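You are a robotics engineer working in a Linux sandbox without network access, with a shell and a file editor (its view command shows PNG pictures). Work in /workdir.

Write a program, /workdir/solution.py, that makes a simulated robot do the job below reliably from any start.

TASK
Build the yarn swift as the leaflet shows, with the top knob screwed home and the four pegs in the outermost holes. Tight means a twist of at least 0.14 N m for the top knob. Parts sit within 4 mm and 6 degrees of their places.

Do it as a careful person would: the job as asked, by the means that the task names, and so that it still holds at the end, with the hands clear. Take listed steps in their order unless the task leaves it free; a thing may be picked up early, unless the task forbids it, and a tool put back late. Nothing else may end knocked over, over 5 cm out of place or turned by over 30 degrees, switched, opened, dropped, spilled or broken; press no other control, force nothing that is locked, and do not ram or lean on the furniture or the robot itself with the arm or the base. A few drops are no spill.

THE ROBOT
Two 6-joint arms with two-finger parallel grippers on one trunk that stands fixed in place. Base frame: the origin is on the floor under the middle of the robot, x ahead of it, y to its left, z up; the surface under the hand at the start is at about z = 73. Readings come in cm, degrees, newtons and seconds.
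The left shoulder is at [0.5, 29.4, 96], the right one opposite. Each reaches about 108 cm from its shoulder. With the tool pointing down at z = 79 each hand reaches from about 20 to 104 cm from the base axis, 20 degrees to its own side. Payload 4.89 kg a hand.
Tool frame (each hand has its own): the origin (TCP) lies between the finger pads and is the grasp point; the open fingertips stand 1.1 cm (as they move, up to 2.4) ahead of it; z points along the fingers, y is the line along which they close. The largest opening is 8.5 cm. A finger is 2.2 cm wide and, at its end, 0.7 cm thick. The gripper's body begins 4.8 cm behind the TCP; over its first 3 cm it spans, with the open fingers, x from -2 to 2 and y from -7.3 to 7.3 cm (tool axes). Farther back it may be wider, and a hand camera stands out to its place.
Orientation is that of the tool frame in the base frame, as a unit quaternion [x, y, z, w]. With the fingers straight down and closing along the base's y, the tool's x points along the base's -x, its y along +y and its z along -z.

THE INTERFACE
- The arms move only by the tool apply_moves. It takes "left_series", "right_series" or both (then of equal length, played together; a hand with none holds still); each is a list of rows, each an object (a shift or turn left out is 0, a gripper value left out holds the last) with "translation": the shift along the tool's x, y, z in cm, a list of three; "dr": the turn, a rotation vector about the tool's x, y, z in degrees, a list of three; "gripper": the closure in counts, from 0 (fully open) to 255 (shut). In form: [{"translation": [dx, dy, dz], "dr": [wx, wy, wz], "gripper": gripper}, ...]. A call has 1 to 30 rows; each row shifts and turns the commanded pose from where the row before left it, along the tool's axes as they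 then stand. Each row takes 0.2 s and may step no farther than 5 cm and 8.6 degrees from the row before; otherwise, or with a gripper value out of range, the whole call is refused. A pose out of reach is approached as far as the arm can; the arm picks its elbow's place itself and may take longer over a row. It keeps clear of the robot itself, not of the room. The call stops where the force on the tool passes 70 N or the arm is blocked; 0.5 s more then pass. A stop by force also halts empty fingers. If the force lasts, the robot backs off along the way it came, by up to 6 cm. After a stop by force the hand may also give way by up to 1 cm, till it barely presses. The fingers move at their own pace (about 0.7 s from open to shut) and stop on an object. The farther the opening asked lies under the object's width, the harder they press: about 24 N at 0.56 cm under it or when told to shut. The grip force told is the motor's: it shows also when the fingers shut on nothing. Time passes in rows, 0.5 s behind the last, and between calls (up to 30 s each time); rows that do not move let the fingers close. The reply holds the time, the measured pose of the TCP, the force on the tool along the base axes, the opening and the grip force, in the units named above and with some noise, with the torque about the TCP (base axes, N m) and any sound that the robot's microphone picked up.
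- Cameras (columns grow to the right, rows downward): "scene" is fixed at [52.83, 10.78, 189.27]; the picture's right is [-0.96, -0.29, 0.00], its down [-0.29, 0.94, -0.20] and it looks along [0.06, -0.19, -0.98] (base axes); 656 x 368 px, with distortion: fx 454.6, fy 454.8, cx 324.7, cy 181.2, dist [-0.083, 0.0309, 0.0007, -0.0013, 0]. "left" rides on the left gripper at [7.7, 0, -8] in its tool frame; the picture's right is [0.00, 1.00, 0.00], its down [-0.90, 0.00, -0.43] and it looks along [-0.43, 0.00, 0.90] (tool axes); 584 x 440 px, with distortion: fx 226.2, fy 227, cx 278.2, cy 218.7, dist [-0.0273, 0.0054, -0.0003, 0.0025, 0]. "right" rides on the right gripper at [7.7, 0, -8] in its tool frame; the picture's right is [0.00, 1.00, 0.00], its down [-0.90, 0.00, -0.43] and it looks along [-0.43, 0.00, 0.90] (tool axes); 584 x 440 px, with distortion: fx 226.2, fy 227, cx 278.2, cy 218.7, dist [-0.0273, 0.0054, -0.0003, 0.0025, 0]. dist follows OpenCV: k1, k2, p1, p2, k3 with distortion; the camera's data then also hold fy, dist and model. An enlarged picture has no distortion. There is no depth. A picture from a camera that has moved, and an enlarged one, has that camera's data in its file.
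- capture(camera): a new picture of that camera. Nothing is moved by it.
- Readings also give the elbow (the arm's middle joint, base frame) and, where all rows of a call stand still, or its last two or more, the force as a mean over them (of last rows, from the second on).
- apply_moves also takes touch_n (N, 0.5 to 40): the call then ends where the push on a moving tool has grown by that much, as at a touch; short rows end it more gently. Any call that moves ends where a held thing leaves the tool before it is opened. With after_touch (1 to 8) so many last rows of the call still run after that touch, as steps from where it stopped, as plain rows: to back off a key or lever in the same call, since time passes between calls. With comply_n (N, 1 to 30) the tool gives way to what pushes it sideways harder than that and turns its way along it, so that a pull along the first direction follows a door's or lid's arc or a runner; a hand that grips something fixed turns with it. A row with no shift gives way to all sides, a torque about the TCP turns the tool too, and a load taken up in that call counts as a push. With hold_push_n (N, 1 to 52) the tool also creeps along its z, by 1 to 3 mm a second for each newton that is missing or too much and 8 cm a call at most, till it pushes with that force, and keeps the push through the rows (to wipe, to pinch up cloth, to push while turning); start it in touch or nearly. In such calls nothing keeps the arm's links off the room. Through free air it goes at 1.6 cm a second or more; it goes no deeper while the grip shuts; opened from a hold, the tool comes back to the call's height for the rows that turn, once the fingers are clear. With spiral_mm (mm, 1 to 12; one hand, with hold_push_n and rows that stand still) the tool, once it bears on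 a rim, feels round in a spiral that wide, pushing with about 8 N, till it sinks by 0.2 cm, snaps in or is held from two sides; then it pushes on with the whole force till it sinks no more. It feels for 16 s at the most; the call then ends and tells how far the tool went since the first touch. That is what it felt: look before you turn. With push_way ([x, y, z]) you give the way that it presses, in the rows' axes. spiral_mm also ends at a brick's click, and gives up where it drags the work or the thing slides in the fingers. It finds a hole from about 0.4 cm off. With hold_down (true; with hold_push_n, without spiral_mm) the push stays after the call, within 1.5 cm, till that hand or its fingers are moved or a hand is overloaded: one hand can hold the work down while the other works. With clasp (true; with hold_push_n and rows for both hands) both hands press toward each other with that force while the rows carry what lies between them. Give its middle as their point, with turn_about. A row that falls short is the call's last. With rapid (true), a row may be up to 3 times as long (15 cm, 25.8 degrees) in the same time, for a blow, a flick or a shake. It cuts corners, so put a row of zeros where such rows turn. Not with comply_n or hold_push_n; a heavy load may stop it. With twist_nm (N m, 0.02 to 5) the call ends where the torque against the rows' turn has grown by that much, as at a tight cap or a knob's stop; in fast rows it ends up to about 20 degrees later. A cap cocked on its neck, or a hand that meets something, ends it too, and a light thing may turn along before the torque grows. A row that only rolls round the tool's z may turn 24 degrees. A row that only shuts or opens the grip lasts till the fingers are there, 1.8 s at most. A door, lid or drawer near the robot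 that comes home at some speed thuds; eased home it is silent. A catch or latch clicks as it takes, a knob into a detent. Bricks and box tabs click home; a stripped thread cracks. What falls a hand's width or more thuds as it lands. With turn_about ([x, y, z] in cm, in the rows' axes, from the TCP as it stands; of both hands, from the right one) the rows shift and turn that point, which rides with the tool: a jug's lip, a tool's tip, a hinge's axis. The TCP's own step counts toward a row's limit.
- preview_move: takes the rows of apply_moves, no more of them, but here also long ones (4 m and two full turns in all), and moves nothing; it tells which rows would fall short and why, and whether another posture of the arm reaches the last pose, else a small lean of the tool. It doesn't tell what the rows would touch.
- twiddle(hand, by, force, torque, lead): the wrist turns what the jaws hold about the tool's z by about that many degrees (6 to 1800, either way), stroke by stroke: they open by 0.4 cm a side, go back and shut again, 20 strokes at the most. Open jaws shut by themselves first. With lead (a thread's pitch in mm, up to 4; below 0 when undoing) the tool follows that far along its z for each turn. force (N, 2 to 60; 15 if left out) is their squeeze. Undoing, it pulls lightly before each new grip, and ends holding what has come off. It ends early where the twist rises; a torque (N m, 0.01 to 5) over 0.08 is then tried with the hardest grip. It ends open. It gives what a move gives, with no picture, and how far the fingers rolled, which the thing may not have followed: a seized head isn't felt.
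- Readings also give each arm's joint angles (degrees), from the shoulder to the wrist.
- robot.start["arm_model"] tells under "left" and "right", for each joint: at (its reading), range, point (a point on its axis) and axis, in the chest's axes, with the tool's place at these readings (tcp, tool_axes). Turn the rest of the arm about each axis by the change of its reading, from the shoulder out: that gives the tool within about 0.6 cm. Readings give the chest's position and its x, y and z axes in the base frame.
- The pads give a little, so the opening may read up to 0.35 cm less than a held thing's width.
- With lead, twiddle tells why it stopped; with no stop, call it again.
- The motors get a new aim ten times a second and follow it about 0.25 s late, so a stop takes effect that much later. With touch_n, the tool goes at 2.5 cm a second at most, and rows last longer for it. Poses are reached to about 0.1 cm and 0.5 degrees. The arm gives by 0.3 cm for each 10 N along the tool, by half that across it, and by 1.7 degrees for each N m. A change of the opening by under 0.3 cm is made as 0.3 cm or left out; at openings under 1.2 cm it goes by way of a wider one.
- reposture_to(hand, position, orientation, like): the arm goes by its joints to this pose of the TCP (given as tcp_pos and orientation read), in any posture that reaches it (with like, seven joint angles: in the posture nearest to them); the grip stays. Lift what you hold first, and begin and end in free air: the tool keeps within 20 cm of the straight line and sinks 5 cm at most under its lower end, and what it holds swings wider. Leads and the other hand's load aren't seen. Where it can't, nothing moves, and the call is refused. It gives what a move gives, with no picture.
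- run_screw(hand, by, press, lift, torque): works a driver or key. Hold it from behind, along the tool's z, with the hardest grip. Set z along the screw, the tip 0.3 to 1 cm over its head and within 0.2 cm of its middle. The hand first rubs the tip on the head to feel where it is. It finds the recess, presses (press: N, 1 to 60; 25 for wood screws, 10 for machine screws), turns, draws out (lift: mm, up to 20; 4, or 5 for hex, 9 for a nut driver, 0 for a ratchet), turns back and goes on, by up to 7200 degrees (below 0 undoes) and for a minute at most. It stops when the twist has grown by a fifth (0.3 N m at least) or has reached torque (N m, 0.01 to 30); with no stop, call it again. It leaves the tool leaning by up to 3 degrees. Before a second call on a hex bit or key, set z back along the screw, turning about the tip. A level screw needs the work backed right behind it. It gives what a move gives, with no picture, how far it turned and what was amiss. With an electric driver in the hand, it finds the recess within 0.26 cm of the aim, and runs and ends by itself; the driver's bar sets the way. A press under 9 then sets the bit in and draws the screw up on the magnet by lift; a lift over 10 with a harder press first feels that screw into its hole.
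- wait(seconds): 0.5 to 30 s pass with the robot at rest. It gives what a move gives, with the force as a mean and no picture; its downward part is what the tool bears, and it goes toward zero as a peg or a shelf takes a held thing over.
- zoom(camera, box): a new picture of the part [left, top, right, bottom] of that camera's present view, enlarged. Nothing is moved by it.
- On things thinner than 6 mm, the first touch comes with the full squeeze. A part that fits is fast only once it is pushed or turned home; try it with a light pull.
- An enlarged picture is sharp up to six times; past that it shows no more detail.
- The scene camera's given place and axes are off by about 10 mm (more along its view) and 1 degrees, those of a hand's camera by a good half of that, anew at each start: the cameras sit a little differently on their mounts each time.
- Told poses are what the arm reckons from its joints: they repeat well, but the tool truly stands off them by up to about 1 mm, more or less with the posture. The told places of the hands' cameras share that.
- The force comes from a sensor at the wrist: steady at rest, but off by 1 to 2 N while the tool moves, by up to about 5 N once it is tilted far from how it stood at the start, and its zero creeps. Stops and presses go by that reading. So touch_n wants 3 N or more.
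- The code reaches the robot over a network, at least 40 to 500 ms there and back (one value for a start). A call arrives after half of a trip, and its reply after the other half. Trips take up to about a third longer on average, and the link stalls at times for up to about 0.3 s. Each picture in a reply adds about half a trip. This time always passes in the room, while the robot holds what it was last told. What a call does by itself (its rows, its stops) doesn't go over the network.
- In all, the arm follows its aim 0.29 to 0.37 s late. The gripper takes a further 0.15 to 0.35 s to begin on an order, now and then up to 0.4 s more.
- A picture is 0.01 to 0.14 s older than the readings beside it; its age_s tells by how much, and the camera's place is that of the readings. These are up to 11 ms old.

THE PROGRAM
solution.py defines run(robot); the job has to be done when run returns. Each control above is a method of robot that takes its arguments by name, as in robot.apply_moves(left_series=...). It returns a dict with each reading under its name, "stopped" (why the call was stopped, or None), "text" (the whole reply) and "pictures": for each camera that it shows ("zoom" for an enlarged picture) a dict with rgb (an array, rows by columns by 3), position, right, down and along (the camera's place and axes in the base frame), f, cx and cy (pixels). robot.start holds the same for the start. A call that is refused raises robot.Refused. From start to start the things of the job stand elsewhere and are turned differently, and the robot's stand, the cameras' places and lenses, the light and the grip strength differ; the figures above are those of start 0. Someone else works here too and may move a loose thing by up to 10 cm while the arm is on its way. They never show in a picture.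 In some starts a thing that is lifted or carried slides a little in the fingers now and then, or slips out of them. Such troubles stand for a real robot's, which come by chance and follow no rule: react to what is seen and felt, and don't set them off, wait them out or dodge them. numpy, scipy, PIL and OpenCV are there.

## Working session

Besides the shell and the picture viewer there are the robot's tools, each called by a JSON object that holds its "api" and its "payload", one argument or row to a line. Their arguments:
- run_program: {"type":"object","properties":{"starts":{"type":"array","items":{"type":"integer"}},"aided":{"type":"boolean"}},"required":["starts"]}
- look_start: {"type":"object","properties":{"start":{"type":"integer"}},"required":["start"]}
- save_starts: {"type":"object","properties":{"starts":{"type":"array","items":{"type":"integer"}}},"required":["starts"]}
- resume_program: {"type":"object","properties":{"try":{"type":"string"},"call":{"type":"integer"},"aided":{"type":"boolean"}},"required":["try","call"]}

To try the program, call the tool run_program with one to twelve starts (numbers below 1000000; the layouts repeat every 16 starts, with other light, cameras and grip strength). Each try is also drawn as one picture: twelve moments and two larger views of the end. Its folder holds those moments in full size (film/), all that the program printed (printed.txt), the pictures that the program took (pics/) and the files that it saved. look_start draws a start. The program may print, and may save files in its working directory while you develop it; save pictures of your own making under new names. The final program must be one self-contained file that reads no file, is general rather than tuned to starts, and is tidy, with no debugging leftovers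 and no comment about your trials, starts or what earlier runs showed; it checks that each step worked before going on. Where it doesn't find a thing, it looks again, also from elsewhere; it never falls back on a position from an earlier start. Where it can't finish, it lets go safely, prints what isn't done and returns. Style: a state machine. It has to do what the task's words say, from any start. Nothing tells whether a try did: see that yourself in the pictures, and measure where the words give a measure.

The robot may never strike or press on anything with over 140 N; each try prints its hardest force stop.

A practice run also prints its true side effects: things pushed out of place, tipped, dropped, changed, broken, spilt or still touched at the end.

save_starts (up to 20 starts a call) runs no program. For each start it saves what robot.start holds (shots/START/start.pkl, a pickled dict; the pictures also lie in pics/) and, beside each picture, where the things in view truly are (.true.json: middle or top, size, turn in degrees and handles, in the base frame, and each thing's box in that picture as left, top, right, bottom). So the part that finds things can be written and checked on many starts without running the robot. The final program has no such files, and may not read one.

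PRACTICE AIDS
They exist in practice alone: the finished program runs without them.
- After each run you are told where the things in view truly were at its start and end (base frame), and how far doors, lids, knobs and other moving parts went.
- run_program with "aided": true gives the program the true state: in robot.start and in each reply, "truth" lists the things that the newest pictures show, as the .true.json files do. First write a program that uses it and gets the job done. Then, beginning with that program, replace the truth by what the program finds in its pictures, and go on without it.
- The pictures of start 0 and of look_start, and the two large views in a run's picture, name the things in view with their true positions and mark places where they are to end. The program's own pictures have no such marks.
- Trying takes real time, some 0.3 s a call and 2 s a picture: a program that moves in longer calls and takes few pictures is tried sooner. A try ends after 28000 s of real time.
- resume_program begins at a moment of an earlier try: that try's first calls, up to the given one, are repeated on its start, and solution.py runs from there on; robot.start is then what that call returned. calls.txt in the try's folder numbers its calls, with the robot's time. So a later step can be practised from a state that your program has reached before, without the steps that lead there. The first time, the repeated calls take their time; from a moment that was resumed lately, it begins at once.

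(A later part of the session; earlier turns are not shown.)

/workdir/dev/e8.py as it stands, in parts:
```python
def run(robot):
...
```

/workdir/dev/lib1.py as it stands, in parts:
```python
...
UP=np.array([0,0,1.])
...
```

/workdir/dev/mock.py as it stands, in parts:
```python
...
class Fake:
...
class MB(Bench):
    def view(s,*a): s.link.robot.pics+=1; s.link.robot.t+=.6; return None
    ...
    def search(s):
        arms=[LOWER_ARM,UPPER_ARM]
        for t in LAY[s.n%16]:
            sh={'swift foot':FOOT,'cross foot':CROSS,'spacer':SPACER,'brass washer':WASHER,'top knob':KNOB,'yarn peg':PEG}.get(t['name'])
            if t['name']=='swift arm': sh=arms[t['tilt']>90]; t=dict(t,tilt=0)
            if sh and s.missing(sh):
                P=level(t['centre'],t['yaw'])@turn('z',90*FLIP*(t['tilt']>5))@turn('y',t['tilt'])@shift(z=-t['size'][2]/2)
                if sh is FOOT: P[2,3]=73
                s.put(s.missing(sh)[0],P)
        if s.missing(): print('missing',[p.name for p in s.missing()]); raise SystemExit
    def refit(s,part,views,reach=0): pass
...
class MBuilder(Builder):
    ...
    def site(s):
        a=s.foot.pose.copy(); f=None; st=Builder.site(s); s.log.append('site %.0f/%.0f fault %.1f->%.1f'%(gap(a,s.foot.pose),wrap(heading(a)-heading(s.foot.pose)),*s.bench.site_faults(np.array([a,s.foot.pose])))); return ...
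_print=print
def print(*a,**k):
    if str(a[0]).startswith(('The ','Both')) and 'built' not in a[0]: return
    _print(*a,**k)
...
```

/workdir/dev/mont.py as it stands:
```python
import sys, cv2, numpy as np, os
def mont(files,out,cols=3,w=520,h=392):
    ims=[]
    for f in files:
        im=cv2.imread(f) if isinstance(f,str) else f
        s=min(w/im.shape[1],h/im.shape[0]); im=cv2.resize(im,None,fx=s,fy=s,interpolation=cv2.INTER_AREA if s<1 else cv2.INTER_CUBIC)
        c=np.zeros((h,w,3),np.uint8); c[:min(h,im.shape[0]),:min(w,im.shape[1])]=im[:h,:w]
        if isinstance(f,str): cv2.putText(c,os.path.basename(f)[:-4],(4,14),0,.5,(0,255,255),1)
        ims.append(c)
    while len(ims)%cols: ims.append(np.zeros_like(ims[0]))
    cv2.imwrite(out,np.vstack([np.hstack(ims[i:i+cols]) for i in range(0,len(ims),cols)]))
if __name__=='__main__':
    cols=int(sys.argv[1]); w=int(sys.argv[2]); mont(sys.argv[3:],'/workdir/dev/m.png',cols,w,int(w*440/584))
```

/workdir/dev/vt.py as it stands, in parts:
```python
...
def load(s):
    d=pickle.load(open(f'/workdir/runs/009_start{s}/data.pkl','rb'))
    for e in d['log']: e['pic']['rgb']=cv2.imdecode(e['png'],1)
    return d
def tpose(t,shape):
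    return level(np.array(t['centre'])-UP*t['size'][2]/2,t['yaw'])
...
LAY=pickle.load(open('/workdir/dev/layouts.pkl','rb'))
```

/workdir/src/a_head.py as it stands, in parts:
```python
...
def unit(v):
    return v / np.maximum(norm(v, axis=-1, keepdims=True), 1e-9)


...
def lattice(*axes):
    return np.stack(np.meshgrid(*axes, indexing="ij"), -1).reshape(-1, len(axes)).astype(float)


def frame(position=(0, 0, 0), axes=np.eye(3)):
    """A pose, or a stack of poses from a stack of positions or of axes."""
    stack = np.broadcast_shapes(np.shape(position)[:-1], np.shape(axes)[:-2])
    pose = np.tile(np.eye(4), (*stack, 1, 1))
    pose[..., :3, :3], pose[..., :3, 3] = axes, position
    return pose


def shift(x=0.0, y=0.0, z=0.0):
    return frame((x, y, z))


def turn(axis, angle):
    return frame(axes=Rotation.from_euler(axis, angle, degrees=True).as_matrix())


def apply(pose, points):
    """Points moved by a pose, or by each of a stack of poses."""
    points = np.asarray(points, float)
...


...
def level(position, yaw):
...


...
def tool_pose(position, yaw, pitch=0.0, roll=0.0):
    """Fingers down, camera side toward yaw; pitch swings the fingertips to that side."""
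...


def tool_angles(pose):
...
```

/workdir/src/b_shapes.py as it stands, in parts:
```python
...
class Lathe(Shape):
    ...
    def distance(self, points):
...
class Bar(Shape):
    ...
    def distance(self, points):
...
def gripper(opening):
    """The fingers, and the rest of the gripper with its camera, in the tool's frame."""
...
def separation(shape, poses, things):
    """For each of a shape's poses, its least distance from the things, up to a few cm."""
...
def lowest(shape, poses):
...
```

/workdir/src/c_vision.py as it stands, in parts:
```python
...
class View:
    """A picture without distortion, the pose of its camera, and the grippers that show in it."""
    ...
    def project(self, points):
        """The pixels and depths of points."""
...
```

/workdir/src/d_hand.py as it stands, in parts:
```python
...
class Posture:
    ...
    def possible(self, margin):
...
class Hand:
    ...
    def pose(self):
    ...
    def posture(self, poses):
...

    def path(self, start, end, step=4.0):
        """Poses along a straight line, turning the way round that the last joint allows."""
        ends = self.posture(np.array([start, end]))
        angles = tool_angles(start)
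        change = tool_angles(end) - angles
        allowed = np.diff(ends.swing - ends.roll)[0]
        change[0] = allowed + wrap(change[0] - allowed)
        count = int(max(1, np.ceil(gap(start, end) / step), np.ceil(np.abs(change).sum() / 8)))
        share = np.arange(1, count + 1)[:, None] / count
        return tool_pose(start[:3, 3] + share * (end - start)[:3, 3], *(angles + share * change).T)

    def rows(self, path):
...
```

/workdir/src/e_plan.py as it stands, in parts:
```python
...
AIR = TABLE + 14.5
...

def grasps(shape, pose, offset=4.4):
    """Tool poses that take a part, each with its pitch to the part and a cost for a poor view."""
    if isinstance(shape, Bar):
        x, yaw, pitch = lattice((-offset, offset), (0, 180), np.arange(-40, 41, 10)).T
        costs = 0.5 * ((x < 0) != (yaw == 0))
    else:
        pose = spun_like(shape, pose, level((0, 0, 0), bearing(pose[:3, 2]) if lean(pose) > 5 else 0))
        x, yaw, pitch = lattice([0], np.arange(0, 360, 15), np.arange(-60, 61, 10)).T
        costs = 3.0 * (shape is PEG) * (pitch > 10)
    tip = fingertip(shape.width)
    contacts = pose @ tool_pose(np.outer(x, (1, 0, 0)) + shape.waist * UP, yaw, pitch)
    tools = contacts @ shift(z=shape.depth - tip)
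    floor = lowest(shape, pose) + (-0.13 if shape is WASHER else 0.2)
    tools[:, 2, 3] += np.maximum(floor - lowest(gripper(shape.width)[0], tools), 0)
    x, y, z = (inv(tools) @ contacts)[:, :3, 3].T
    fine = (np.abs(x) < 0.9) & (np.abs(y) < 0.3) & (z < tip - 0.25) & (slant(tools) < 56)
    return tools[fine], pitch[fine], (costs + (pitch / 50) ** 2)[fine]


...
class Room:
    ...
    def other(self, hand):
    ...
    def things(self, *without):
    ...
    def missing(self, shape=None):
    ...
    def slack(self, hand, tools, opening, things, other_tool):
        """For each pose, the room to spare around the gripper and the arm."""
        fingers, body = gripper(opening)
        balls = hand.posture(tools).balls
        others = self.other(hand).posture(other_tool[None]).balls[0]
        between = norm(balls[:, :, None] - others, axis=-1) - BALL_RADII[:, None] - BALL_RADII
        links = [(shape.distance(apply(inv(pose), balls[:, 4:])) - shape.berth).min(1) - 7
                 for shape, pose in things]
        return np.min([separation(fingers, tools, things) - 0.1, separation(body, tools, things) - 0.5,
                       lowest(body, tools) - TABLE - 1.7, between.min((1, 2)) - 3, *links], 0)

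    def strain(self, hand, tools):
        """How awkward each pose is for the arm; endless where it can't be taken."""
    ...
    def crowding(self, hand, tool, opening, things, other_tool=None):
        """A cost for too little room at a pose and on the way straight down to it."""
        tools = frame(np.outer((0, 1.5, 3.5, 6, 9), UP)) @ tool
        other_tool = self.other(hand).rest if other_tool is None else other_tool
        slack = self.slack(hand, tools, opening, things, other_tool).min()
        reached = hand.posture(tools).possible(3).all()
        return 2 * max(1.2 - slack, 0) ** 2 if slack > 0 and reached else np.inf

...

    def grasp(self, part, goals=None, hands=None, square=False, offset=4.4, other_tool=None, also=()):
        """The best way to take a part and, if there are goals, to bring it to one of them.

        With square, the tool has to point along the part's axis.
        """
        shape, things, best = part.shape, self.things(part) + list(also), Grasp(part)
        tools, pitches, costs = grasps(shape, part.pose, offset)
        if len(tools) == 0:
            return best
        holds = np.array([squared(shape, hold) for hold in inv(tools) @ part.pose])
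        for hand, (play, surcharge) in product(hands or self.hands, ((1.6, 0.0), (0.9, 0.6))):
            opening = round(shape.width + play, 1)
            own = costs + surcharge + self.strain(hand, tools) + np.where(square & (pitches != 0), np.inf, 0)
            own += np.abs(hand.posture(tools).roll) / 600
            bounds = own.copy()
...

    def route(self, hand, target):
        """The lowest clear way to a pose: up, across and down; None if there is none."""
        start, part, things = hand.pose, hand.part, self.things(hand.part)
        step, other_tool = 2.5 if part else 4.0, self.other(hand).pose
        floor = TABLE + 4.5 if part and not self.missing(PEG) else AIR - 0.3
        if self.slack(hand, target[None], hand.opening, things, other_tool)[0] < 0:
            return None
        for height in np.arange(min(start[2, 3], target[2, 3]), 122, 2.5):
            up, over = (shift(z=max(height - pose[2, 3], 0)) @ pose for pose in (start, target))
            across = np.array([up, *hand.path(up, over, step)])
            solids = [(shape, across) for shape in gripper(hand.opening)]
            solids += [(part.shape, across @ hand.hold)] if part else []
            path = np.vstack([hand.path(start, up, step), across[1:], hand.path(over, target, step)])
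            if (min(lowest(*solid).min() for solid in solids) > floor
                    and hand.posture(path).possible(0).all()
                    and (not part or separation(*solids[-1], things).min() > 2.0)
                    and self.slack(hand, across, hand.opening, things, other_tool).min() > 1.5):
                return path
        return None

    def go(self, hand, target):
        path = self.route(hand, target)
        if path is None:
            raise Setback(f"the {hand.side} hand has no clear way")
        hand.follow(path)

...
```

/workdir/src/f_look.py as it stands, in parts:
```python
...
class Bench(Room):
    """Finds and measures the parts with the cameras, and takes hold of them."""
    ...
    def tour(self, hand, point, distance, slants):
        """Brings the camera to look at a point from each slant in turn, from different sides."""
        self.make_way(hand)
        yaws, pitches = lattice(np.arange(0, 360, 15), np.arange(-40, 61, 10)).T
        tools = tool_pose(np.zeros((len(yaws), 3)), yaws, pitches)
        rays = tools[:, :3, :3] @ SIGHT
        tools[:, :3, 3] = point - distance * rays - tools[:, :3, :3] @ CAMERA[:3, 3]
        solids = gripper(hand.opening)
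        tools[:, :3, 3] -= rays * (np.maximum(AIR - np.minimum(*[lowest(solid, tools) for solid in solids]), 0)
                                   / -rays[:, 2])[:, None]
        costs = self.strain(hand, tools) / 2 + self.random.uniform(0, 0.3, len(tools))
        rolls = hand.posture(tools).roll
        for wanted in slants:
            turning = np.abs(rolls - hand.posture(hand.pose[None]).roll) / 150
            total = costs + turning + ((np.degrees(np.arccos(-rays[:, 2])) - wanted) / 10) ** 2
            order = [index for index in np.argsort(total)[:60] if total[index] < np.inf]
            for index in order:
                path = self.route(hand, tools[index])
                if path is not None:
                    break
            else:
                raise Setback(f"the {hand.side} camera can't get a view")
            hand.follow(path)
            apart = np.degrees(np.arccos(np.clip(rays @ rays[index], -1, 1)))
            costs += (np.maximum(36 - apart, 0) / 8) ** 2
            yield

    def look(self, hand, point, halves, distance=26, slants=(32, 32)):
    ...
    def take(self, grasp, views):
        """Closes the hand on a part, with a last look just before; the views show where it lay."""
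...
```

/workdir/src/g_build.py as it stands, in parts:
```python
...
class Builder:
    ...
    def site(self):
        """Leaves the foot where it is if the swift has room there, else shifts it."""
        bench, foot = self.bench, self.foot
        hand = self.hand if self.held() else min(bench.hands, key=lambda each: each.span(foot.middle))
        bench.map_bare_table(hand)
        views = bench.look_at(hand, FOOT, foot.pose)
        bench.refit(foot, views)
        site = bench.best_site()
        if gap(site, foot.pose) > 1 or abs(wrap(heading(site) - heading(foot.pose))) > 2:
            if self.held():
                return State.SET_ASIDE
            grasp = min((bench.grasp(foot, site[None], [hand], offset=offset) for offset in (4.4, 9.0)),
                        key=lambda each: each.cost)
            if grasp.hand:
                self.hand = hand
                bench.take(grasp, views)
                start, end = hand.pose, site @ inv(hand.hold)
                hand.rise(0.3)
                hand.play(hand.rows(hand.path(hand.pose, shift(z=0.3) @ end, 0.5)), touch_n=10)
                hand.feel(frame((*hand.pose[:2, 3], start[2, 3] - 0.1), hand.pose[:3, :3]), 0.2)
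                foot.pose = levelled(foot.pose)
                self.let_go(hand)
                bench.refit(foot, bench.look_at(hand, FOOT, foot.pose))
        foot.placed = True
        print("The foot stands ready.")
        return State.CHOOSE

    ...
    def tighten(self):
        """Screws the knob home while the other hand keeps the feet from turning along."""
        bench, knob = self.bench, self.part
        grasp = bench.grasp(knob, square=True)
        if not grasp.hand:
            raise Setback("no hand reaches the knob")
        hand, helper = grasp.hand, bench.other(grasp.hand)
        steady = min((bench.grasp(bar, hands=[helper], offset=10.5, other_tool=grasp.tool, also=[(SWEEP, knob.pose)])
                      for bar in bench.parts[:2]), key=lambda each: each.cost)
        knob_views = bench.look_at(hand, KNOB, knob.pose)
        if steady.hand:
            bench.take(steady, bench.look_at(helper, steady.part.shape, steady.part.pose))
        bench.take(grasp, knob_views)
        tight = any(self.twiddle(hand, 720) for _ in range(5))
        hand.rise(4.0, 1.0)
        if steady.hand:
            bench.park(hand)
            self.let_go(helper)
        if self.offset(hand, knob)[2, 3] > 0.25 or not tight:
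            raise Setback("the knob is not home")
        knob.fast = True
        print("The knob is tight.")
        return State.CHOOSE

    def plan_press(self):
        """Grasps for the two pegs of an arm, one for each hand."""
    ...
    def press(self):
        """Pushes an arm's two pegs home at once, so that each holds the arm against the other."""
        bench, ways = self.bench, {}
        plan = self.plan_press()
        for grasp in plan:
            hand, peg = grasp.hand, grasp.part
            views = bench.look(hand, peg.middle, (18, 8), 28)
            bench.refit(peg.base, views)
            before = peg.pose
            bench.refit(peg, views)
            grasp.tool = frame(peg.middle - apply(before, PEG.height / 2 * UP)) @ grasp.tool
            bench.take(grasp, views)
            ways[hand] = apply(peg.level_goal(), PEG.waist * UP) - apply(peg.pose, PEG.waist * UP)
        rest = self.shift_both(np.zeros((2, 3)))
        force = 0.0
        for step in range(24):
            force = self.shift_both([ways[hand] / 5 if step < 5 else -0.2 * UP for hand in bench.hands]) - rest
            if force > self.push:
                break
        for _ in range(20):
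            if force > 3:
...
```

View /workdir/dev/m.png

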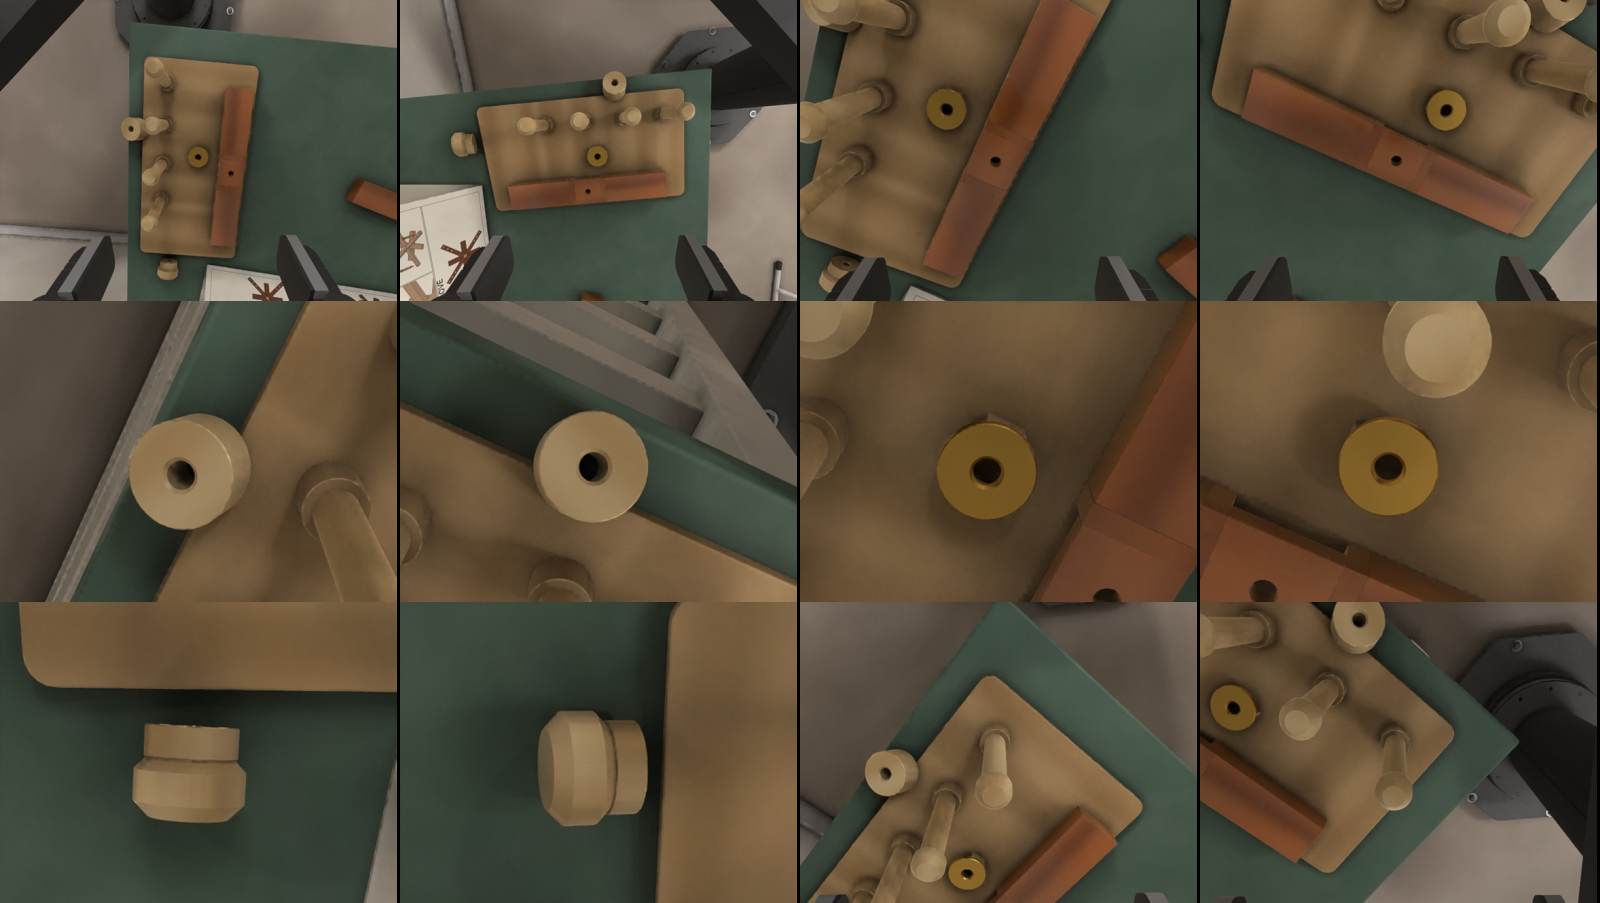

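```bash
cd /workdir && python - <<'E'
exec(open('/workdir/dev/vt.py').read())
ims=[]
for s in (0,3,8,13):
    d=load(s)
    for e in d['log']:
        if e['tag']=='brass washer':
            v=View(e['pic'],M[s,e['side']] if (s,e['side']) in M else M[s][e['side']]); t=[t for t in e['truth'] if t['name']=='brass washer'][0]
            P=fit(WASHER,tpose(t,WASHER),[v],spread=(1,1,.01,.01,.01,.01)).pose
            im=cv2.resize(e['pic']['rgb'][:,:,::-1],None,fx=2,fy=2,interpolation=cv2.INTER_CUBIC); im=np.clip(im*1.8,0,255).astype(np.uint8).copy()
            for h,c in((1.0,(255,255,0)),(1.2,(0,0,255))):
                pts=v.project(apply(P,np.array([(h,h,-.9),(h,-h,-.9),(-h,-h,-.9),(-h,h,-.9)])))[0]*2+.5
                for p in pts: cv2.circle(im,tuple(int(x) for x in p),2,c,-1)
            c=(v.project(P[:3,3])[0]*2).astype(int); ims.append(im[c[1]-200:c[1]+200,c[0]-200:c[0]+200])
mont(ims,'/workdir/dev/m.png',4,380,380)
E
```

```text
Traceback (most recent call last):
  File "<stdin>", line 7, in <module>
KeyError: 13
```

View /workdir/dev/m.png

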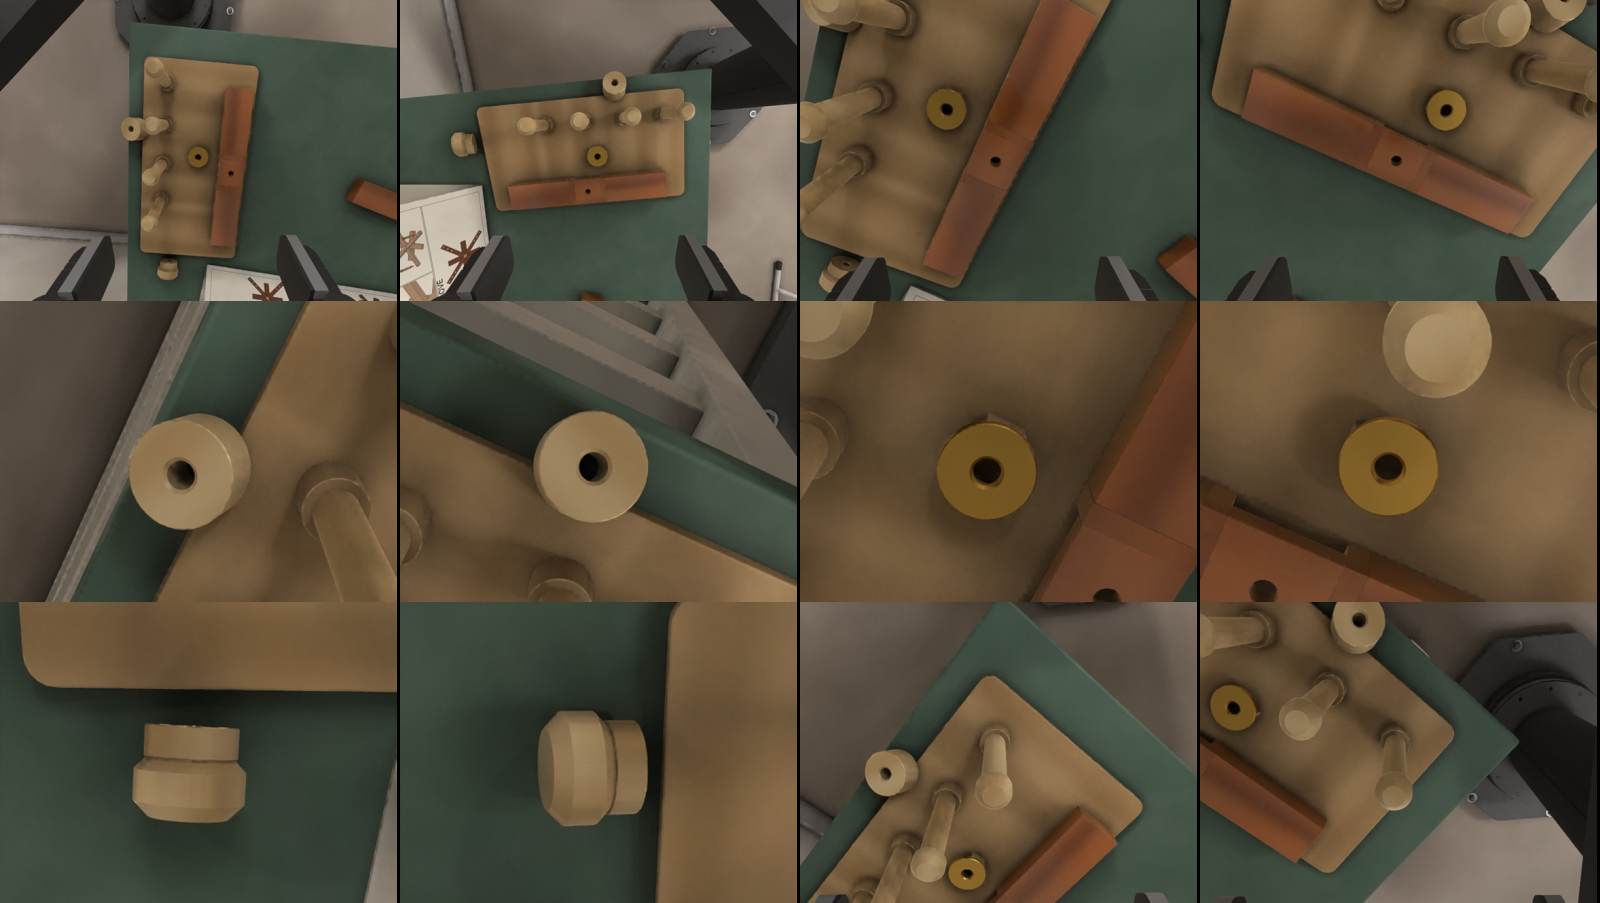

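```bash
cd /workdir && python - <<'E'
exec(open('/workdir/dev/vt.py').read())
ims=[]
for s in (0,3,8):
    d=load(s)
    for e in d['log']:
        if e['tag']=='brass washer':
            v=View(e['pic'],M[s,e['side']]); t=[t for t in e['truth'] if t['name']=='brass washer'][0]
            P=fit(WASHER,tpose(t,WASHER),[v],spread=(1,1,.01,.01,.01,.01)).pose
            im=cv2.resize(e['pic']['rgb'][:,:,::-1],None,fx=2,fy=2,interpolation=cv2.INTER_CUBIC); im=np.clip(im*1.8,0,255).astype(np.uint8).copy()
            for h,c in((1.0,(255,255,0)),(1.2,(0,0,255))):
                pts=v.project(apply(P,np.array([(h,h,-.9),(h,-h,-.9),(-h,-h,-.9),(-h,h,-.9)])))[0]*2+.5
                for p in pts: cv2.circle(im,tuple(int(x) for x in p),2,c,-1)
            c=(v.project(P[:3,3])[0]*2).astype(int); ims.append(im[c[1]-220:c[1]+220,c[0]-220:c[0]+220])
mont(ims,'/workdir/dev/m.png',3,300,300)
E
```

```text
(no output)
```

View /workdir/dev/m.png

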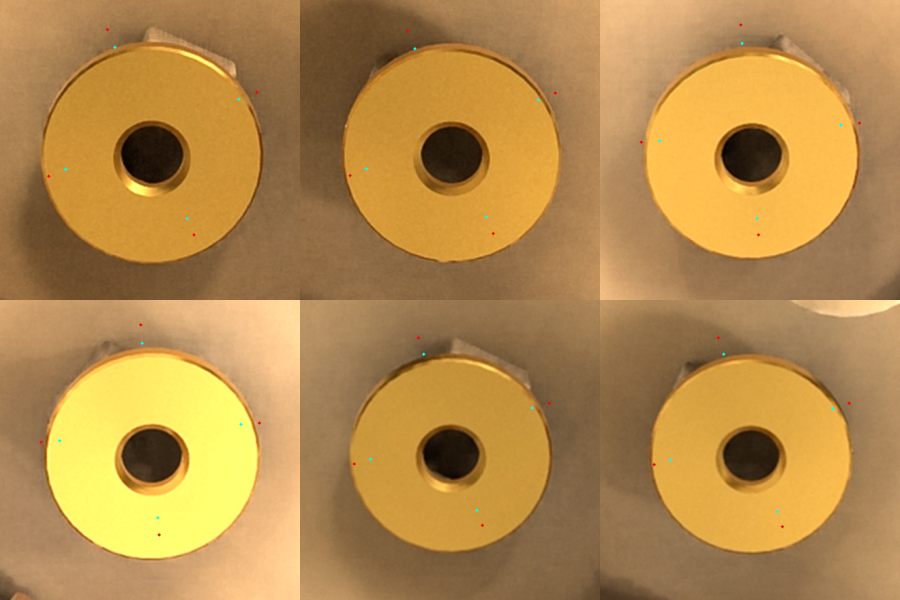

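```bash
cd /workdir && python - <<'E'
p='src/e_plan.py'; s=open(p).read()
s=s.replace('''    floor = lowest(shape, pose) + (-0.13 if shape is WASHER else 0.2)
''','''    floor = lowest(shape, pose) + 0.2
    if shape is WASHER:
        floor -= 0.75 if floor > TABLE + 1.5 else 0.3
''')
open(p,'w').write(s)
E
cat > dev/both.sh <<'E'
#!/bin/bash
# usage: both.sh script args...
export OMP_NUM_THREADS=1 OPENBLAS_NUM_THREADS=1
S=$1; shift; A=(); B=(); i=0
for x in "$@"; do if (( i % 2 == 0 )); then A+=($x); else B+=($x); fi; i=$((i+1)); done
python $S "${A[@]}" > /workdir/dev/o_a.txt 2>&1 &
python $S "${B[@]}" > /workdir/dev/o_b.txt 2>&1
wait; cat /workdir/dev/o_a.txt /workdir/dev/o_b.txt
E
chmod +x dev/both.sh; dev/both.sh dev/mock.py 0 1 2 3 4 5 6 8 12 13 14 15
```

```text
== 0
Setback in pick: the left hand has no clear way.
Setback in pick: the left hand has no clear way.
Not done: upper arm, knob, peg in the lower arm, peg in the lower arm, peg in the upper arm, peg in the upper arm.
   site 3/10 fault 8.8->0.0; cro:L p0 s0; spa:L p-20 s19; was:L p-9 s9; low:L p10 s10
   sim 310s calls 101 pics 69 cpu 15s
== 2
The yarn swift is built.
   site 4/15 fault 8.6->0.0; cro:L p0 s0; spa:R p20 s20; was:L p-9 s9; low:L p0 s0; upp:L p10 s9; kno:L p-11 s21; peg:L p0 s0; peg:L p-10 s10; peg:L p0 s0; peg:L p0 s0
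   sim 1135s calls 314 pics 198 cpu 13s
== 4
The yarn swift is built.
   site 2/5 fault 3.3->0.0; cro:L p0 s0; spa:R p20 s20; was:L p-10 s9; low:L p0 s0; upp:L p9 s9; kno:R p0 s0; peg:R p0 s0; peg:L p0 s0; peg:L p0 s0; peg:R p0 s0
   sim 1151s calls 319 pics 198 cpu 19s
== 6
The yarn swift is built.
   site 9/20 fault 12.5->0.0; cro:L p0 s0; spa:R p20 s20; was:L p-9 s9; low:L p0 s0; upp:L p9 s10; kno:R* p-7 s7; kno:R p0 s0; peg:L p0 s0; peg:L p0 s0; peg:L p0 s0; peg:L p-10 s10
   sim 1172s calls 331 pics 203 cpu 20s
== 12
The yarn swift is built.
   site 3/0 fault 2.1->0.0; cro:L p2 s2; spa:L p0 s0; was:L p-10 s9; low:L p0 s0; upp:L p-9 s9; kno:R p0 s0; peg:L p-10 s9; peg:L p0 s0; peg:L p0 s0; peg:R p0 s0
   sim 1111s calls 314 pics 198 cpu 18s
== 14
The yarn swift is built.
   site 0/0 fault 0.0->0.0; cro:L p-5 s5; spa:L p-16 s16; was:L p-9 s9; low:L p0 s0; upp:L p9 s9; kno:L p0 s0; peg:L p0 s0; peg:R p-20 s19; peg:R p0 s0; peg:L p0 s0
   sim 1099s calls 305 pics 195 cpu 14s
== 1
The yarn swift is built.
   site 6/0 fault 4.3->0.0; cro:R p0 s0; spa:L p19 s20; was:R p-10 s9; low:L p0 s0; upp:L p0 s0; kno:R p0 s0; peg:L p0 s0; peg:R p0 s0; peg:R p0 s0; peg:R p-9 s9
   sim 1169s calls 321 pics 198 cpu 14s
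== 3
Setback in press: the right hand has no clear way.
Setback in press: the right hand has no clear way.
Not done: peg in the lower arm, peg in the lower arm, peg in the upper arm, peg in the upper arm.
   site 3/10 fault 4.9->0.0; cro:L p0 s0; spa:R p20 s20; was:L p-10 s9; low:L p0 s0; upp:L p9 s9; kno:R p0 s0; peg:L p0 s0; peg:L p0 s0
   sim 978s calls 269 pics 152 cpu 16s
== 5
The yarn swift is built.
   site 7/-20 fault 7.7->0.0; cro:L p0 s0; spa:R p-12 s13; was:L p-9 s9; low:L p0 s0; upp:L p0 s0; kno:R p0 s0; peg:L p0 s0; peg:L p0 s0; peg:L p0 s0; peg:L p0 s0
   sim 1132s calls 316 pics 198 cpu 16s
== 8
Setback in pick: no hand can take the spacer.
Setback in pick: no hand can take the spacer.
Not done: spacer, washer, lower arm, upper arm, knob, peg in the lower arm, peg in the lower arm, peg in the upper arm, peg in the upper arm.
   site 8/-10 fault 10.6->0.0; cro:L p0 s0
   sim 126s calls 41 pics 20 cpu 11s
== 13
Setback in press: the right hand has no clear way.
Setback in press: the right hand has no clear way.
Not done: peg in the upper arm, peg in the upper arm.
   site 4/-15 fault 8.5->0.0; cro:L p0 s0; spa:L p-11 s10; was:L p-10 s9; low:L p0 s0; upp:L p0 s0; kno:L p-10 s21; peg:L p0 s0; peg:L p0 s0; peg:L p0 s0; peg:L p9 s9
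   sim 1090s calls 293 pics 198 cpu 11s
== 15
Setback in pick: no hand can take the lower arm.
Setback in pick: no hand can take the lower arm.
Not done: lower arm, upper arm, knob, peg in the lower arm, peg in the lower arm, peg in the upper arm, peg in the upper arm.
   site 0/0 fault 0.0->0.0; cro:R p0 s0; spa:R p9 s9; was:L p-9 s9
   sim 206s calls 62 pics 47 cpu 10s
```

```bash
cd /workdir && cat >> dev/mockdbg.py <<'E'
import sys; ARGS=sys.argv[1:]; sys.argv=['x']
exec(open('/workdir/dev/mock.py').read())
def parts_of_slack(s,hand,tools,opening,things,other_tool):
    f,bo=gripper(opening); balls=hand.posture(tools).balls; others=s.other(hand).posture(other_tool[None]).balls[0]
    between=norm(balls[:,:,None]-others,axis=-1)-BALL_RADII[:,None]-BALL_RADII
    nm=lambda sh:[k for k,v in globals().items() if v is sh and k.isupper()][0]
    out={'between':between.min()-3,'table':(lowest(bo,tools)-TABLE-1.7).min()}
    for k,(sh,P) in enumerate(things):
        out['f',nm(sh),k]=separation(f,tools,[(sh,P)]).min()-.1; out['b',nm(sh),k]=separation(bo,tools,[(sh,P)]).min()-.5
        out['l',nm(sh),k]=(sh.distance(apply(inv(P),balls[:,4:]))-sh.berth).min()-7
    return [(k,round(float(v),1)) for k,v in sorted(out.items(),key=lambda kv:kv[1])[:3]]
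def go(s,hand,target):
    if s.route(hand,target) is None:
        th=s.things(hand.part); o=s.other(hand).pose
        _print('  from',hand.pose[:3,3],tool_angles(hand.pose),'to',target[:3,3],tool_angles(target),'other',o[:3,3],tool_angles(o))
        _print('  target',parts_of_slack(s,hand,target[None],hand.opening,th,o))
        for z in (92,100,110):
            up,over=(shift(z=max(z-p[2,3],0))@p for p in (hand.pose,target)); ac=np.array([up,*hand.path(up,over)])
            po=hand.posture(ac); _print('  z',z,parts_of_slack(s,hand,ac,hand.opening,th,o),'bend',po.bend.min().round(),po.bend.max().round(),'roll',np.abs(po.roll).max().round())
    Bench.go(s,hand,target)
MB.go=go
def grasp(s,part,goals=None,hands=None,**k):
    g=Bench.grasp(s,part,goals,hands,**k)
    if not g.hand and not hands:
        tools,pi,c=grasps(part.shape,part.pose); _print('  no grasp',part.name,len(tools))
        for h in s.hands:
            op=round(part.shape.width+.9,1); sl=s.slack(h,tools,op,s.things(part),s.other(h).rest)-np.where(np.isinf(s.strain(h,tools)),9,0); i=np.argmax(sl)
            _print('   ',h.side,tool_angles(tools[i]),parts_of_slack(s,h,tools[i:i+1],op,s.things(part),s.other(h).rest), 'strain',s.strain(h,tools[i:i+1]), 'crowd',s.crowding(h,tools[i],op,s.things(part)))
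    return g
MB.grasp=grasp
for n in [int(a) for a in ARGS]:
    r=Fake(n); B=MBuilder(r); B.bench=b=MB(r); b.n=n; B.foot=B.part=b.foot; r.b=b; B.log=[]; B.PATIENCE=1
    print('==',n); B.run()
E
dev/both.sh dev/mockdbg.py 0 3 8 13 15 | cut -c1-220; python - <<'E'
import pickle
L=pickle.load(open('/workdir/dev/layouts.pkl','rb'))
for s in (3,15): print([(t['name'],t['centre'],t['yaw'],t['tilt']) for t in L[s] if t['name'] in('swift arm','parts board')])
E
```

```text
== 0
  from [93.05 21.85 94.93] [135. -20.   0.] to [95.97 19.29 89.89] [-48.  20.  -0.] other [ 36.02 -48.02 107.99] [180.   0.   0.]
  target [(('b', 'LEAFLET', 0), 4.5), (('b', 'WALL', 1), 4.5), (('b', 'FOOT', 2), 4.5)]
  z 92 [(('b', 'LEAFLET', 0), 4.5), (('b', 'WALL', 1), 4.5), (('b', 'FOOT', 2), 4.5)] bend 0.0 50.0 roll 136.0
  z 100 [(('b', 'LEAFLET', 0), 4.5), (('b', 'WALL', 1), 4.5), (('b', 'FOOT', 2), 4.5)] bend 0.0 44.0 roll 136.0
  z 110 [(('b', 'LEAFLET', 0), 4.5), (('b', 'WALL', 1), 4.5), (('b', 'FOOT', 2), 4.5)] bend 0.0 27.0 roll 136.0
Setback in pick: the left hand has no clear way.
Not done: upper arm, knob, peg in the lower arm, peg in the lower arm, peg in the upper arm, peg in the upper arm.
== 8
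  no grasp spacer 250
    left [ 49.   0. -20.] [(('b', 'PEG', 8), -0.3), (('b', 'PEG', 9), 0.3), ('between', 0.6)] strain [0.44] crowd inf
    right [110.52  42.5   -9.85] [(('b', 'PEG', 10), -0.7), ('table', 0.5), (('f', 'PEG', 9), 0.9)] strain [2.09] crowd inf
  no grasp spacer 250
    left [ 49.   0. -20.] [(('b', 'PEG', 8), -0.3), (('b', 'PEG', 9), 0.3), ('between', 0.6)] strain [0.44] crowd inf
    right [110.52  42.5   -9.85] [(('b', 'PEG', 10), -0.7), ('table', 0.5), (('f', 'PEG', 9), 0.9)] strain [2.09] crowd inf
Setback in pick: no hand can take the spacer.
Not done: spacer, washer, lower arm, upper arm, knob, peg in the lower arm, peg in the lower arm, peg in the upper arm, peg in the upper arm.
== 15
  no grasp lower arm 36
    left [-57.  20.   0.] [(('b', 'UPPER_ARM', 6), -0.3), (('f', 'UPPER_ARM', 6), 0.8), ('table', 1.9)] strain [1.24] crowd inf
    right [-57.  -0.   0.] [(('b', 'UPPER_ARM', 6), 0.1), (('f', 'UPPER_ARM', 6), 0.8), ('table', 2.3)] strain [inf] crowd inf
  no grasp lower arm 36
    left [-57.  20.   0.] [(('b', 'UPPER_ARM', 6), -0.3), (('f', 'UPPER_ARM', 6), 0.8), ('table', 1.9)] strain [1.24] crowd inf
    right [-57.  -0.   0.] [(('b', 'UPPER_ARM', 6), 0.1), (('f', 'UPPER_ARM', 6), 0.8), ('table', 2.3)] strain [inf] crowd inf
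Setback in pick: no hand can take the lower arm.
Not done: lower arm, upper arm, knob, peg in the lower arm, peg in the lower arm, peg in the upper arm, peg in the upper arm.
== 3
  from [48.2  15.96 93.21] [-135.   -0.    0.] to [ 35.99 -48.   107.99] [180.  -0.   0.] other [87.06 16.68 93.2 ] [165. -10.   0.]
  target [(('b', 'LEAFLET', 0), 4.5), (('b', 'WALL', 1), 4.5), (('b', 'COLLAR', 2), 4.5)]
  z 92 [(('f', 'PEG', 12), 1.3), ('between', 1.8), (('b', 'LEAFLET', 0), 4.5)] bend 77.0 123.0 roll 37.0
  z 100 [('between', 0.3), (('b', 'LEAFLET', 0), 4.5), (('b', 'WALL', 1), 4.5)] bend 71.0 122.0 roll 37.0
  z 110 [('between', 0.9), (('b', 'LEAFLET', 0), 4.5), (('b', 'WALL', 1), 4.5)] bend 58.0 118.0 roll 37.0
Setback in press: the right hand has no clear way.
Not done: peg in the lower arm, peg in the lower arm, peg in the upper arm, peg in the upper arm.
== 13
  from [29.84 32.56 93.73] [105.  60.  -0.] to [26.05 47.31 92.62] [-60. -50.   0.] other [64.26 53.95 89.41] [-150.   -0.    0.]
  target [(('f', 'PEG', 16), 1.1), (('b', 'PEG', 16), 2.3), ('between', 2.6)]
  z 92 [('between', -11.0), (('f', 'PEG', 16), 1.1), (('b', 'PEG', 16), 2.3)] bend 32.0 99.0 roll 144.0
  z 100 [('between', -11.5), (('b', 'LEAFLET', 0), 4.5), (('b', 'WALL', 1), 4.5)] bend 18.0 98.0 roll 144.0
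  z 110 [('between', -12.0), (('b', 'LEAFLET', 0), 4.5), (('b', 'WALL', 1), 4.5)] bend 0.0 93.0 roll 144.0
Setback in press: the right hand has no clear way.
Not done: peg in the upper arm, peg in the upper arm.
[('swift arm', [87.8, 30.4, 75.0], -67.0, 3), ('swift arm', [96.6, 35.7, 75.5], -53.0, 180), ('parts board', [46.0, -10.3, 74.3], -135.0, 0), ('parts board', [93.9, 33.7, 73.8], -143.0, 0)]
[('swift arm', [100.7, 16.1, 73.9], -57.0, 0), ('swift arm', [92.8, 17.9, 75.5], -57.0, 180), ('parts board', [45.0, -33.1, 74.3], -134.0, 0), ('parts board', [90.0, 16.1, 73.8], -147.0, 0)]
```

```bash
cd /workdir && python - <<'E'
p='src/e_plan.py'; s=open(p).read()
s=s.replace('''def grasps(shape, pose, offset=4.4):
    """Tool poses that take a part, each with its pitch to the part and a cost for a poor view."""
    if isinstance(shape, Bar):
        x, yaw, pitch = lattice((-offset, offset), (0, 180), np.arange(-40, 41, 10)).T
        costs = 0.5 * ((x < 0) != (yaw == 0))
''','''def grasps(shape, pose, offsets):
    """Tool poses that take a part, each with its pitch to the part and a cost for a poor hold.

    A bar is taken at one of the offsets from its middle, best with that under the camera.
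    """
    if isinstance(shape, Bar):
        x, yaw, pitch = lattice(np.outer(offsets, (-1, 1)).ravel(), (0, 180), np.arange(-40, 41, 10)).T
        costs = 0.5 * ((x < 0) != (yaw == 0)) + 0.5 * (np.abs(x) - min(offsets))
''')
s=s.replace("square=False, offset=4.4, other_tool=None","square=False, offsets=(4.4, 6.5, 9.0), other_tool=None").replace("grasps(shape, part.pose, offset)","grasps(shape, part.pose, offsets)")
s=s.replace("between.min((1, 2)) - 3, *links]","between.min((1, 2)) - 1.5, *links]")
s=s.replace("separation(body, tools, things) - 0.5,","separation(body, tools, things) - 0.2,")
s=s.replace("return 2 * max(1.2 - slack, 0) ** 2 if","return 2 * max(1.5 - slack, 0) ** 2 if")
a=s.index("    def route(self"); b=s.index("    def go(self")
s=s[:a]+'''    def route(self, hand, target, detours=(0, 12, 24, 36)):
        """The lowest clear way to a pose: up, across and down; None if there is none.

        Where the straight way across is barred, it is bent toward the arm's base by a detour.
        """
        start, part, things = hand.pose, hand.part, self.things(hand.part)
        step, other_tool = 2.5 if part else 4.0, self.other(hand).pose
        floor = TABLE + 4.5 if part and not self.missing(PEG) else AIR - 0.3
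        if self.slack(hand, target[None], hand.opening, things, other_tool)[0] < 0:
            return None
        for detour, height in product(detours, np.arange(min(start[2, 3], target[2, 3]), 122, 2.5)):
            up, over = (shift(z=max(height - pose[2, 3], 0)) @ pose for pose in (start, target))
            across = np.array([up, *hand.path(up, over, step, detour)])
            path = np.vstack([hand.path(start, up, step), across[1:], hand.path(over, target, step)])
            solids = [(shape, across) for shape in gripper(hand.opening)]
            solids += [(part.shape, across @ hand.hold)] if part else []
            if (min(lowest(*solid).min() for solid in solids) > floor
                    and hand.posture(path).possible(0).all()
                    and (not part or separation(*solids[-1], things).min() > 2.0)
                    and self.slack(hand, across, hand.opening, things, other_tool).min() > 1.5):
                return path
        return None

'''+s[b:]
open(p,'w').write(s)
p='src/d_hand.py'; s=open(p).read()
s=s.replace('''    def path(self, start, end, step=4.0):
        """Poses along a straight line, turning the way round that the last joint allows."""''','''    def path(self, start, end, step=4.0, detour=0.0):
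        """Poses along a line, turning the way round that the last joint allows."""''')
s=s.replace('''        count = int(max(1, np.ceil(gap(start, end) / step), np.ceil(np.abs(change).sum() / 8)))
        share = np.arange(1, count + 1)[:, None] / count
        return tool_pose(start[:3, 3] + share * (end - start)[:3, 3], *(angles + share * change).T)
''','''        length = gap(start, end) + np.pi * detour
        count = int(np.ceil(max(1, length / step, np.abs(change).sum() / 8)))
        share = np.arange(1, count + 1)[:, None] / count
        points = start[:3, 3] + share * (end - start)[:3, 3]
        points += detour * np.sin(np.pi * share) * unit(self.rest[:3, 3] - points) * [1, 1, 0]
        return tool_pose(points, *(angles + share * change).T)
''')
open(p,'w').write(s)
p='src/f_look.py'; s=open(p).read()
s=s.replace('''            for index in order:
                path = self.route(hand, tools[index])
                if path is not None:
                    break
''','''            for detours, index in [*product([(0,)], order[:20]), *product([(15, 30)], order)]:
                path = self.route(hand, tools[index], detours)
                if path is not None:
                    break
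''')
open(p,'w').write(s)
p='src/g_build.py'; s=open(p).read()
s=s.replace('''            grasp = min((bench.grasp(foot, site[None], [hand], offset=offset) for offset in (4.4, 9.0)),
                        key=lambda each: each.cost)
''','''            grasp = bench.grasp(foot, site[None], [hand])
''').replace("offset=10.5","offsets=[10.5]")
s=s.replace('''        plan = self.plan_press()
        for grasp in plan:
            hand, peg = grasp.hand, grasp.part
            views = bench.look(hand, peg.middle, (18, 8), 28)
            bench.refit(peg.base, views)
            before = peg.pose
            bench.refit(peg, views)
            grasp.tool = frame(peg.middle - apply(before, PEG.height / 2 * UP)) @ grasp.tool
            bench.take(grasp, views)
''','''        views = {}
        for grasp in self.plan_press():
            peg = grasp.part
            views[peg] = bench.look(grasp.hand, peg.middle, (18, 8), 28)
            bench.refit(peg.base, views[peg])
            bench.refit(peg, views[peg])
        plan = self.plan_press()
        for grasp in plan:
            hand, peg = grasp.hand, grasp.part
            bench.take(grasp, views[peg])
''')
open(p,'w').write(s)
p='dev/mock.py'; s=open(p).read()
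s=s.replace("""                if sh is FOOT: P""","""                if 5<t['tilt']<45 and sh.extent<5:
                    bd=min((u for u in LAY[s.n%16] if u['name']=='parts board'),key=lambda u:norm(np.subtract(u['centre'],t['centre']))); Bp=level(bd['centre'],bd['yaw']); q=apply(inv(Bp),np.array(t['centre']))
                    dirn=bd['yaw']+((0 if q[0]>0 else 180) if abs(q[0])-8.5>abs(q[1])-16 else (90 if q[1]>0 else -90))
                    P=level(t['centre'],dirn)@turn('y',t['tilt'])@shift(z=-t['size'][2]/2)
                if sh is FOOT: P""")
open(p,'w').write(s)
E
sed -i 's/grasps(part.shape,part.pose)/grasps(part.shape,part.pose,(4.4,6.5,9))/; s/between.min()-3/between.min()-1.5/' dev/mockdbg.py; dev/both.sh dev/mock.py 0 1 2 3 4 5 6 8 12 13 14 15
```

```text
== 0
The yarn swift is built.
   site 3/10 fault 8.8->0.0; cro:L p0 s0; spa:L p-20 s19; was:L p-9 s9; low:L p9 s9; upp:L p20 s19; kno:R p0 s0; peg:R p0 s0; peg:L p0 s0; peg:L p-10 s9; peg:R p0 s0
   sim 1213s calls 337 pics 201 cpu 35s
== 2
The yarn swift is built.
   site 4/15 fault 8.6->0.0; cro:L p0 s0; spa:R p20 s20; was:L p-9 s9; low:L p0 s0; upp:L p10 s9; kno:R* p11 s12; kno:L p0 s0; peg:L p0 s0; peg:L p-10 s10; peg:L p0 s0; peg:L p0 s0
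   sim 1245s calls 348 pics 206 cpu 32s
== 4
The yarn swift is built.
   site 2/5 fault 3.3->0.0; cro:L p0 s0; spa:L p-10 s9; was:L p-9 s9; low:L p0 s0; upp:L p9 s10; kno:R p0 s0; peg:R p0 s0; peg:L p0 s0; peg:L p0 s0; peg:R p0 s0
   sim 1157s calls 321 pics 198 cpu 34s
== 6
The yarn swift is built.
   site 9/20 fault 12.5->0.0; cro:L p0 s0; spa:R p20 s20; was:L p-9 s9; low:L p0 s0; upp:L p9 s10; kno:R* p-14 s20; kno:R p0 s0; peg:L p0 s0; peg:L p0 s0; peg:L p0 s0; peg:L p-10 s10
   sim 1246s calls 350 pics 206 cpu 35s
== 12
The yarn swift is built.
   site 3/0 fault 2.1->0.0; cro:L p2 s2; spa:L p0 s0; was:L p-10 s9; low:L p0 s0; upp:L p-9 s9; kno:R p0 s0; peg:L p-10 s9; peg:L p0 s0; peg:L p0 s0; peg:R p0 s0
   sim 1182s calls 333 pics 201 cpu 29s
== 14
The yarn swift is built.
   site 0/0 fault 0.0->0.0; cro:R p5 s5; spa:R p15 s16; was:L p-9 s9; low:L p0 s0; upp:L p9 s9; kno:L p0 s0; peg:L p0 s0; peg:R p-20 s19; peg:R p0 s0; peg:L p0 s0
   sim 1120s calls 309 pics 195 cpu 25s
== 1
The yarn swift is built.
   site 6/0 fault 4.3->0.0; cro:R p0 s0; spa:R p-19 s20; was:R p-10 s9; low:L p0 s0; upp:L p0 s0; kno:R p0 s0; peg:L p0 s0; peg:R p0 s0; peg:R p0 s0; peg:R p-9 s9
   sim 1170s calls 322 pics 198 cpu 26s
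== 3
The yarn swift is built.
   site 3/10 fault 4.9->0.0; cro:L p0 s0; spa:L p-10 s9; was:L p-10 s9; low:L p0 s0; upp:L p9 s9; kno:R p0 s0; peg:L p0 s0; peg:L p0 s0; peg:L p0 s0; peg:L p0 s0
   sim 1141s calls 318 pics 198 cpu 32s
== 5
Setback in press: the right hand has no clear way.
Setback in press: the right hand has no clear way.
Not done: peg in the lower arm, peg in the lower arm, peg in the upper arm, peg in the upper arm.
   site 7/-20 fault 7.7->0.0; cro:L p0 s0; spa:L p-12 s13; was:L p-9 s9; low:L p0 s0; upp:L p0 s0; kno:R p0 s0; peg:L p0 s0; peg:L p0 s0
   sim 1048s calls 286 pics 155 cpu 23s
== 8
Setback in pick: the left hand has no clear way.
Setback in pick: the left hand has no clear way.
Not done: spacer, washer, lower arm, upper arm, knob, peg in the lower arm, peg in the lower arm, peg in the upper arm, peg in the upper arm.
   site 8/-10 fault 10.6->0.0; cro:L p0 s0
   sim 147s calls 47 pics 24 cpu 9s
== 13
Setback in press: the right hand has no clear way.
Setback in press: the right hand has no clear way.
Not done: peg in the upper arm, peg in the upper arm.
   site 4/-15 fault 8.5->0.0; cro:L p0 s0; spa:L p-18 s21; was:L p-10 s9; low:L p0 s0; upp:L p0 s0; kno:L p10 s21; peg:L p0 s0; peg:L p0 s0; peg:L p0 s0; peg:L p9 s9
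   sim 1117s calls 299 pics 198 cpu 20s
== 15
The yarn swift is built.
   site 0/0 fault 0.0->0.0; cro:R p0 s0; spa:R p9 s9; was:L p-9 s9; low:L p19 s19; upp:L p0 s0; kno:R p0 s0; peg:R p0 s0; peg:R p0 s0; peg:R p0 s0; peg:R p0 s0
   sim 1146s calls 311 pics 195 cpu 32s
```

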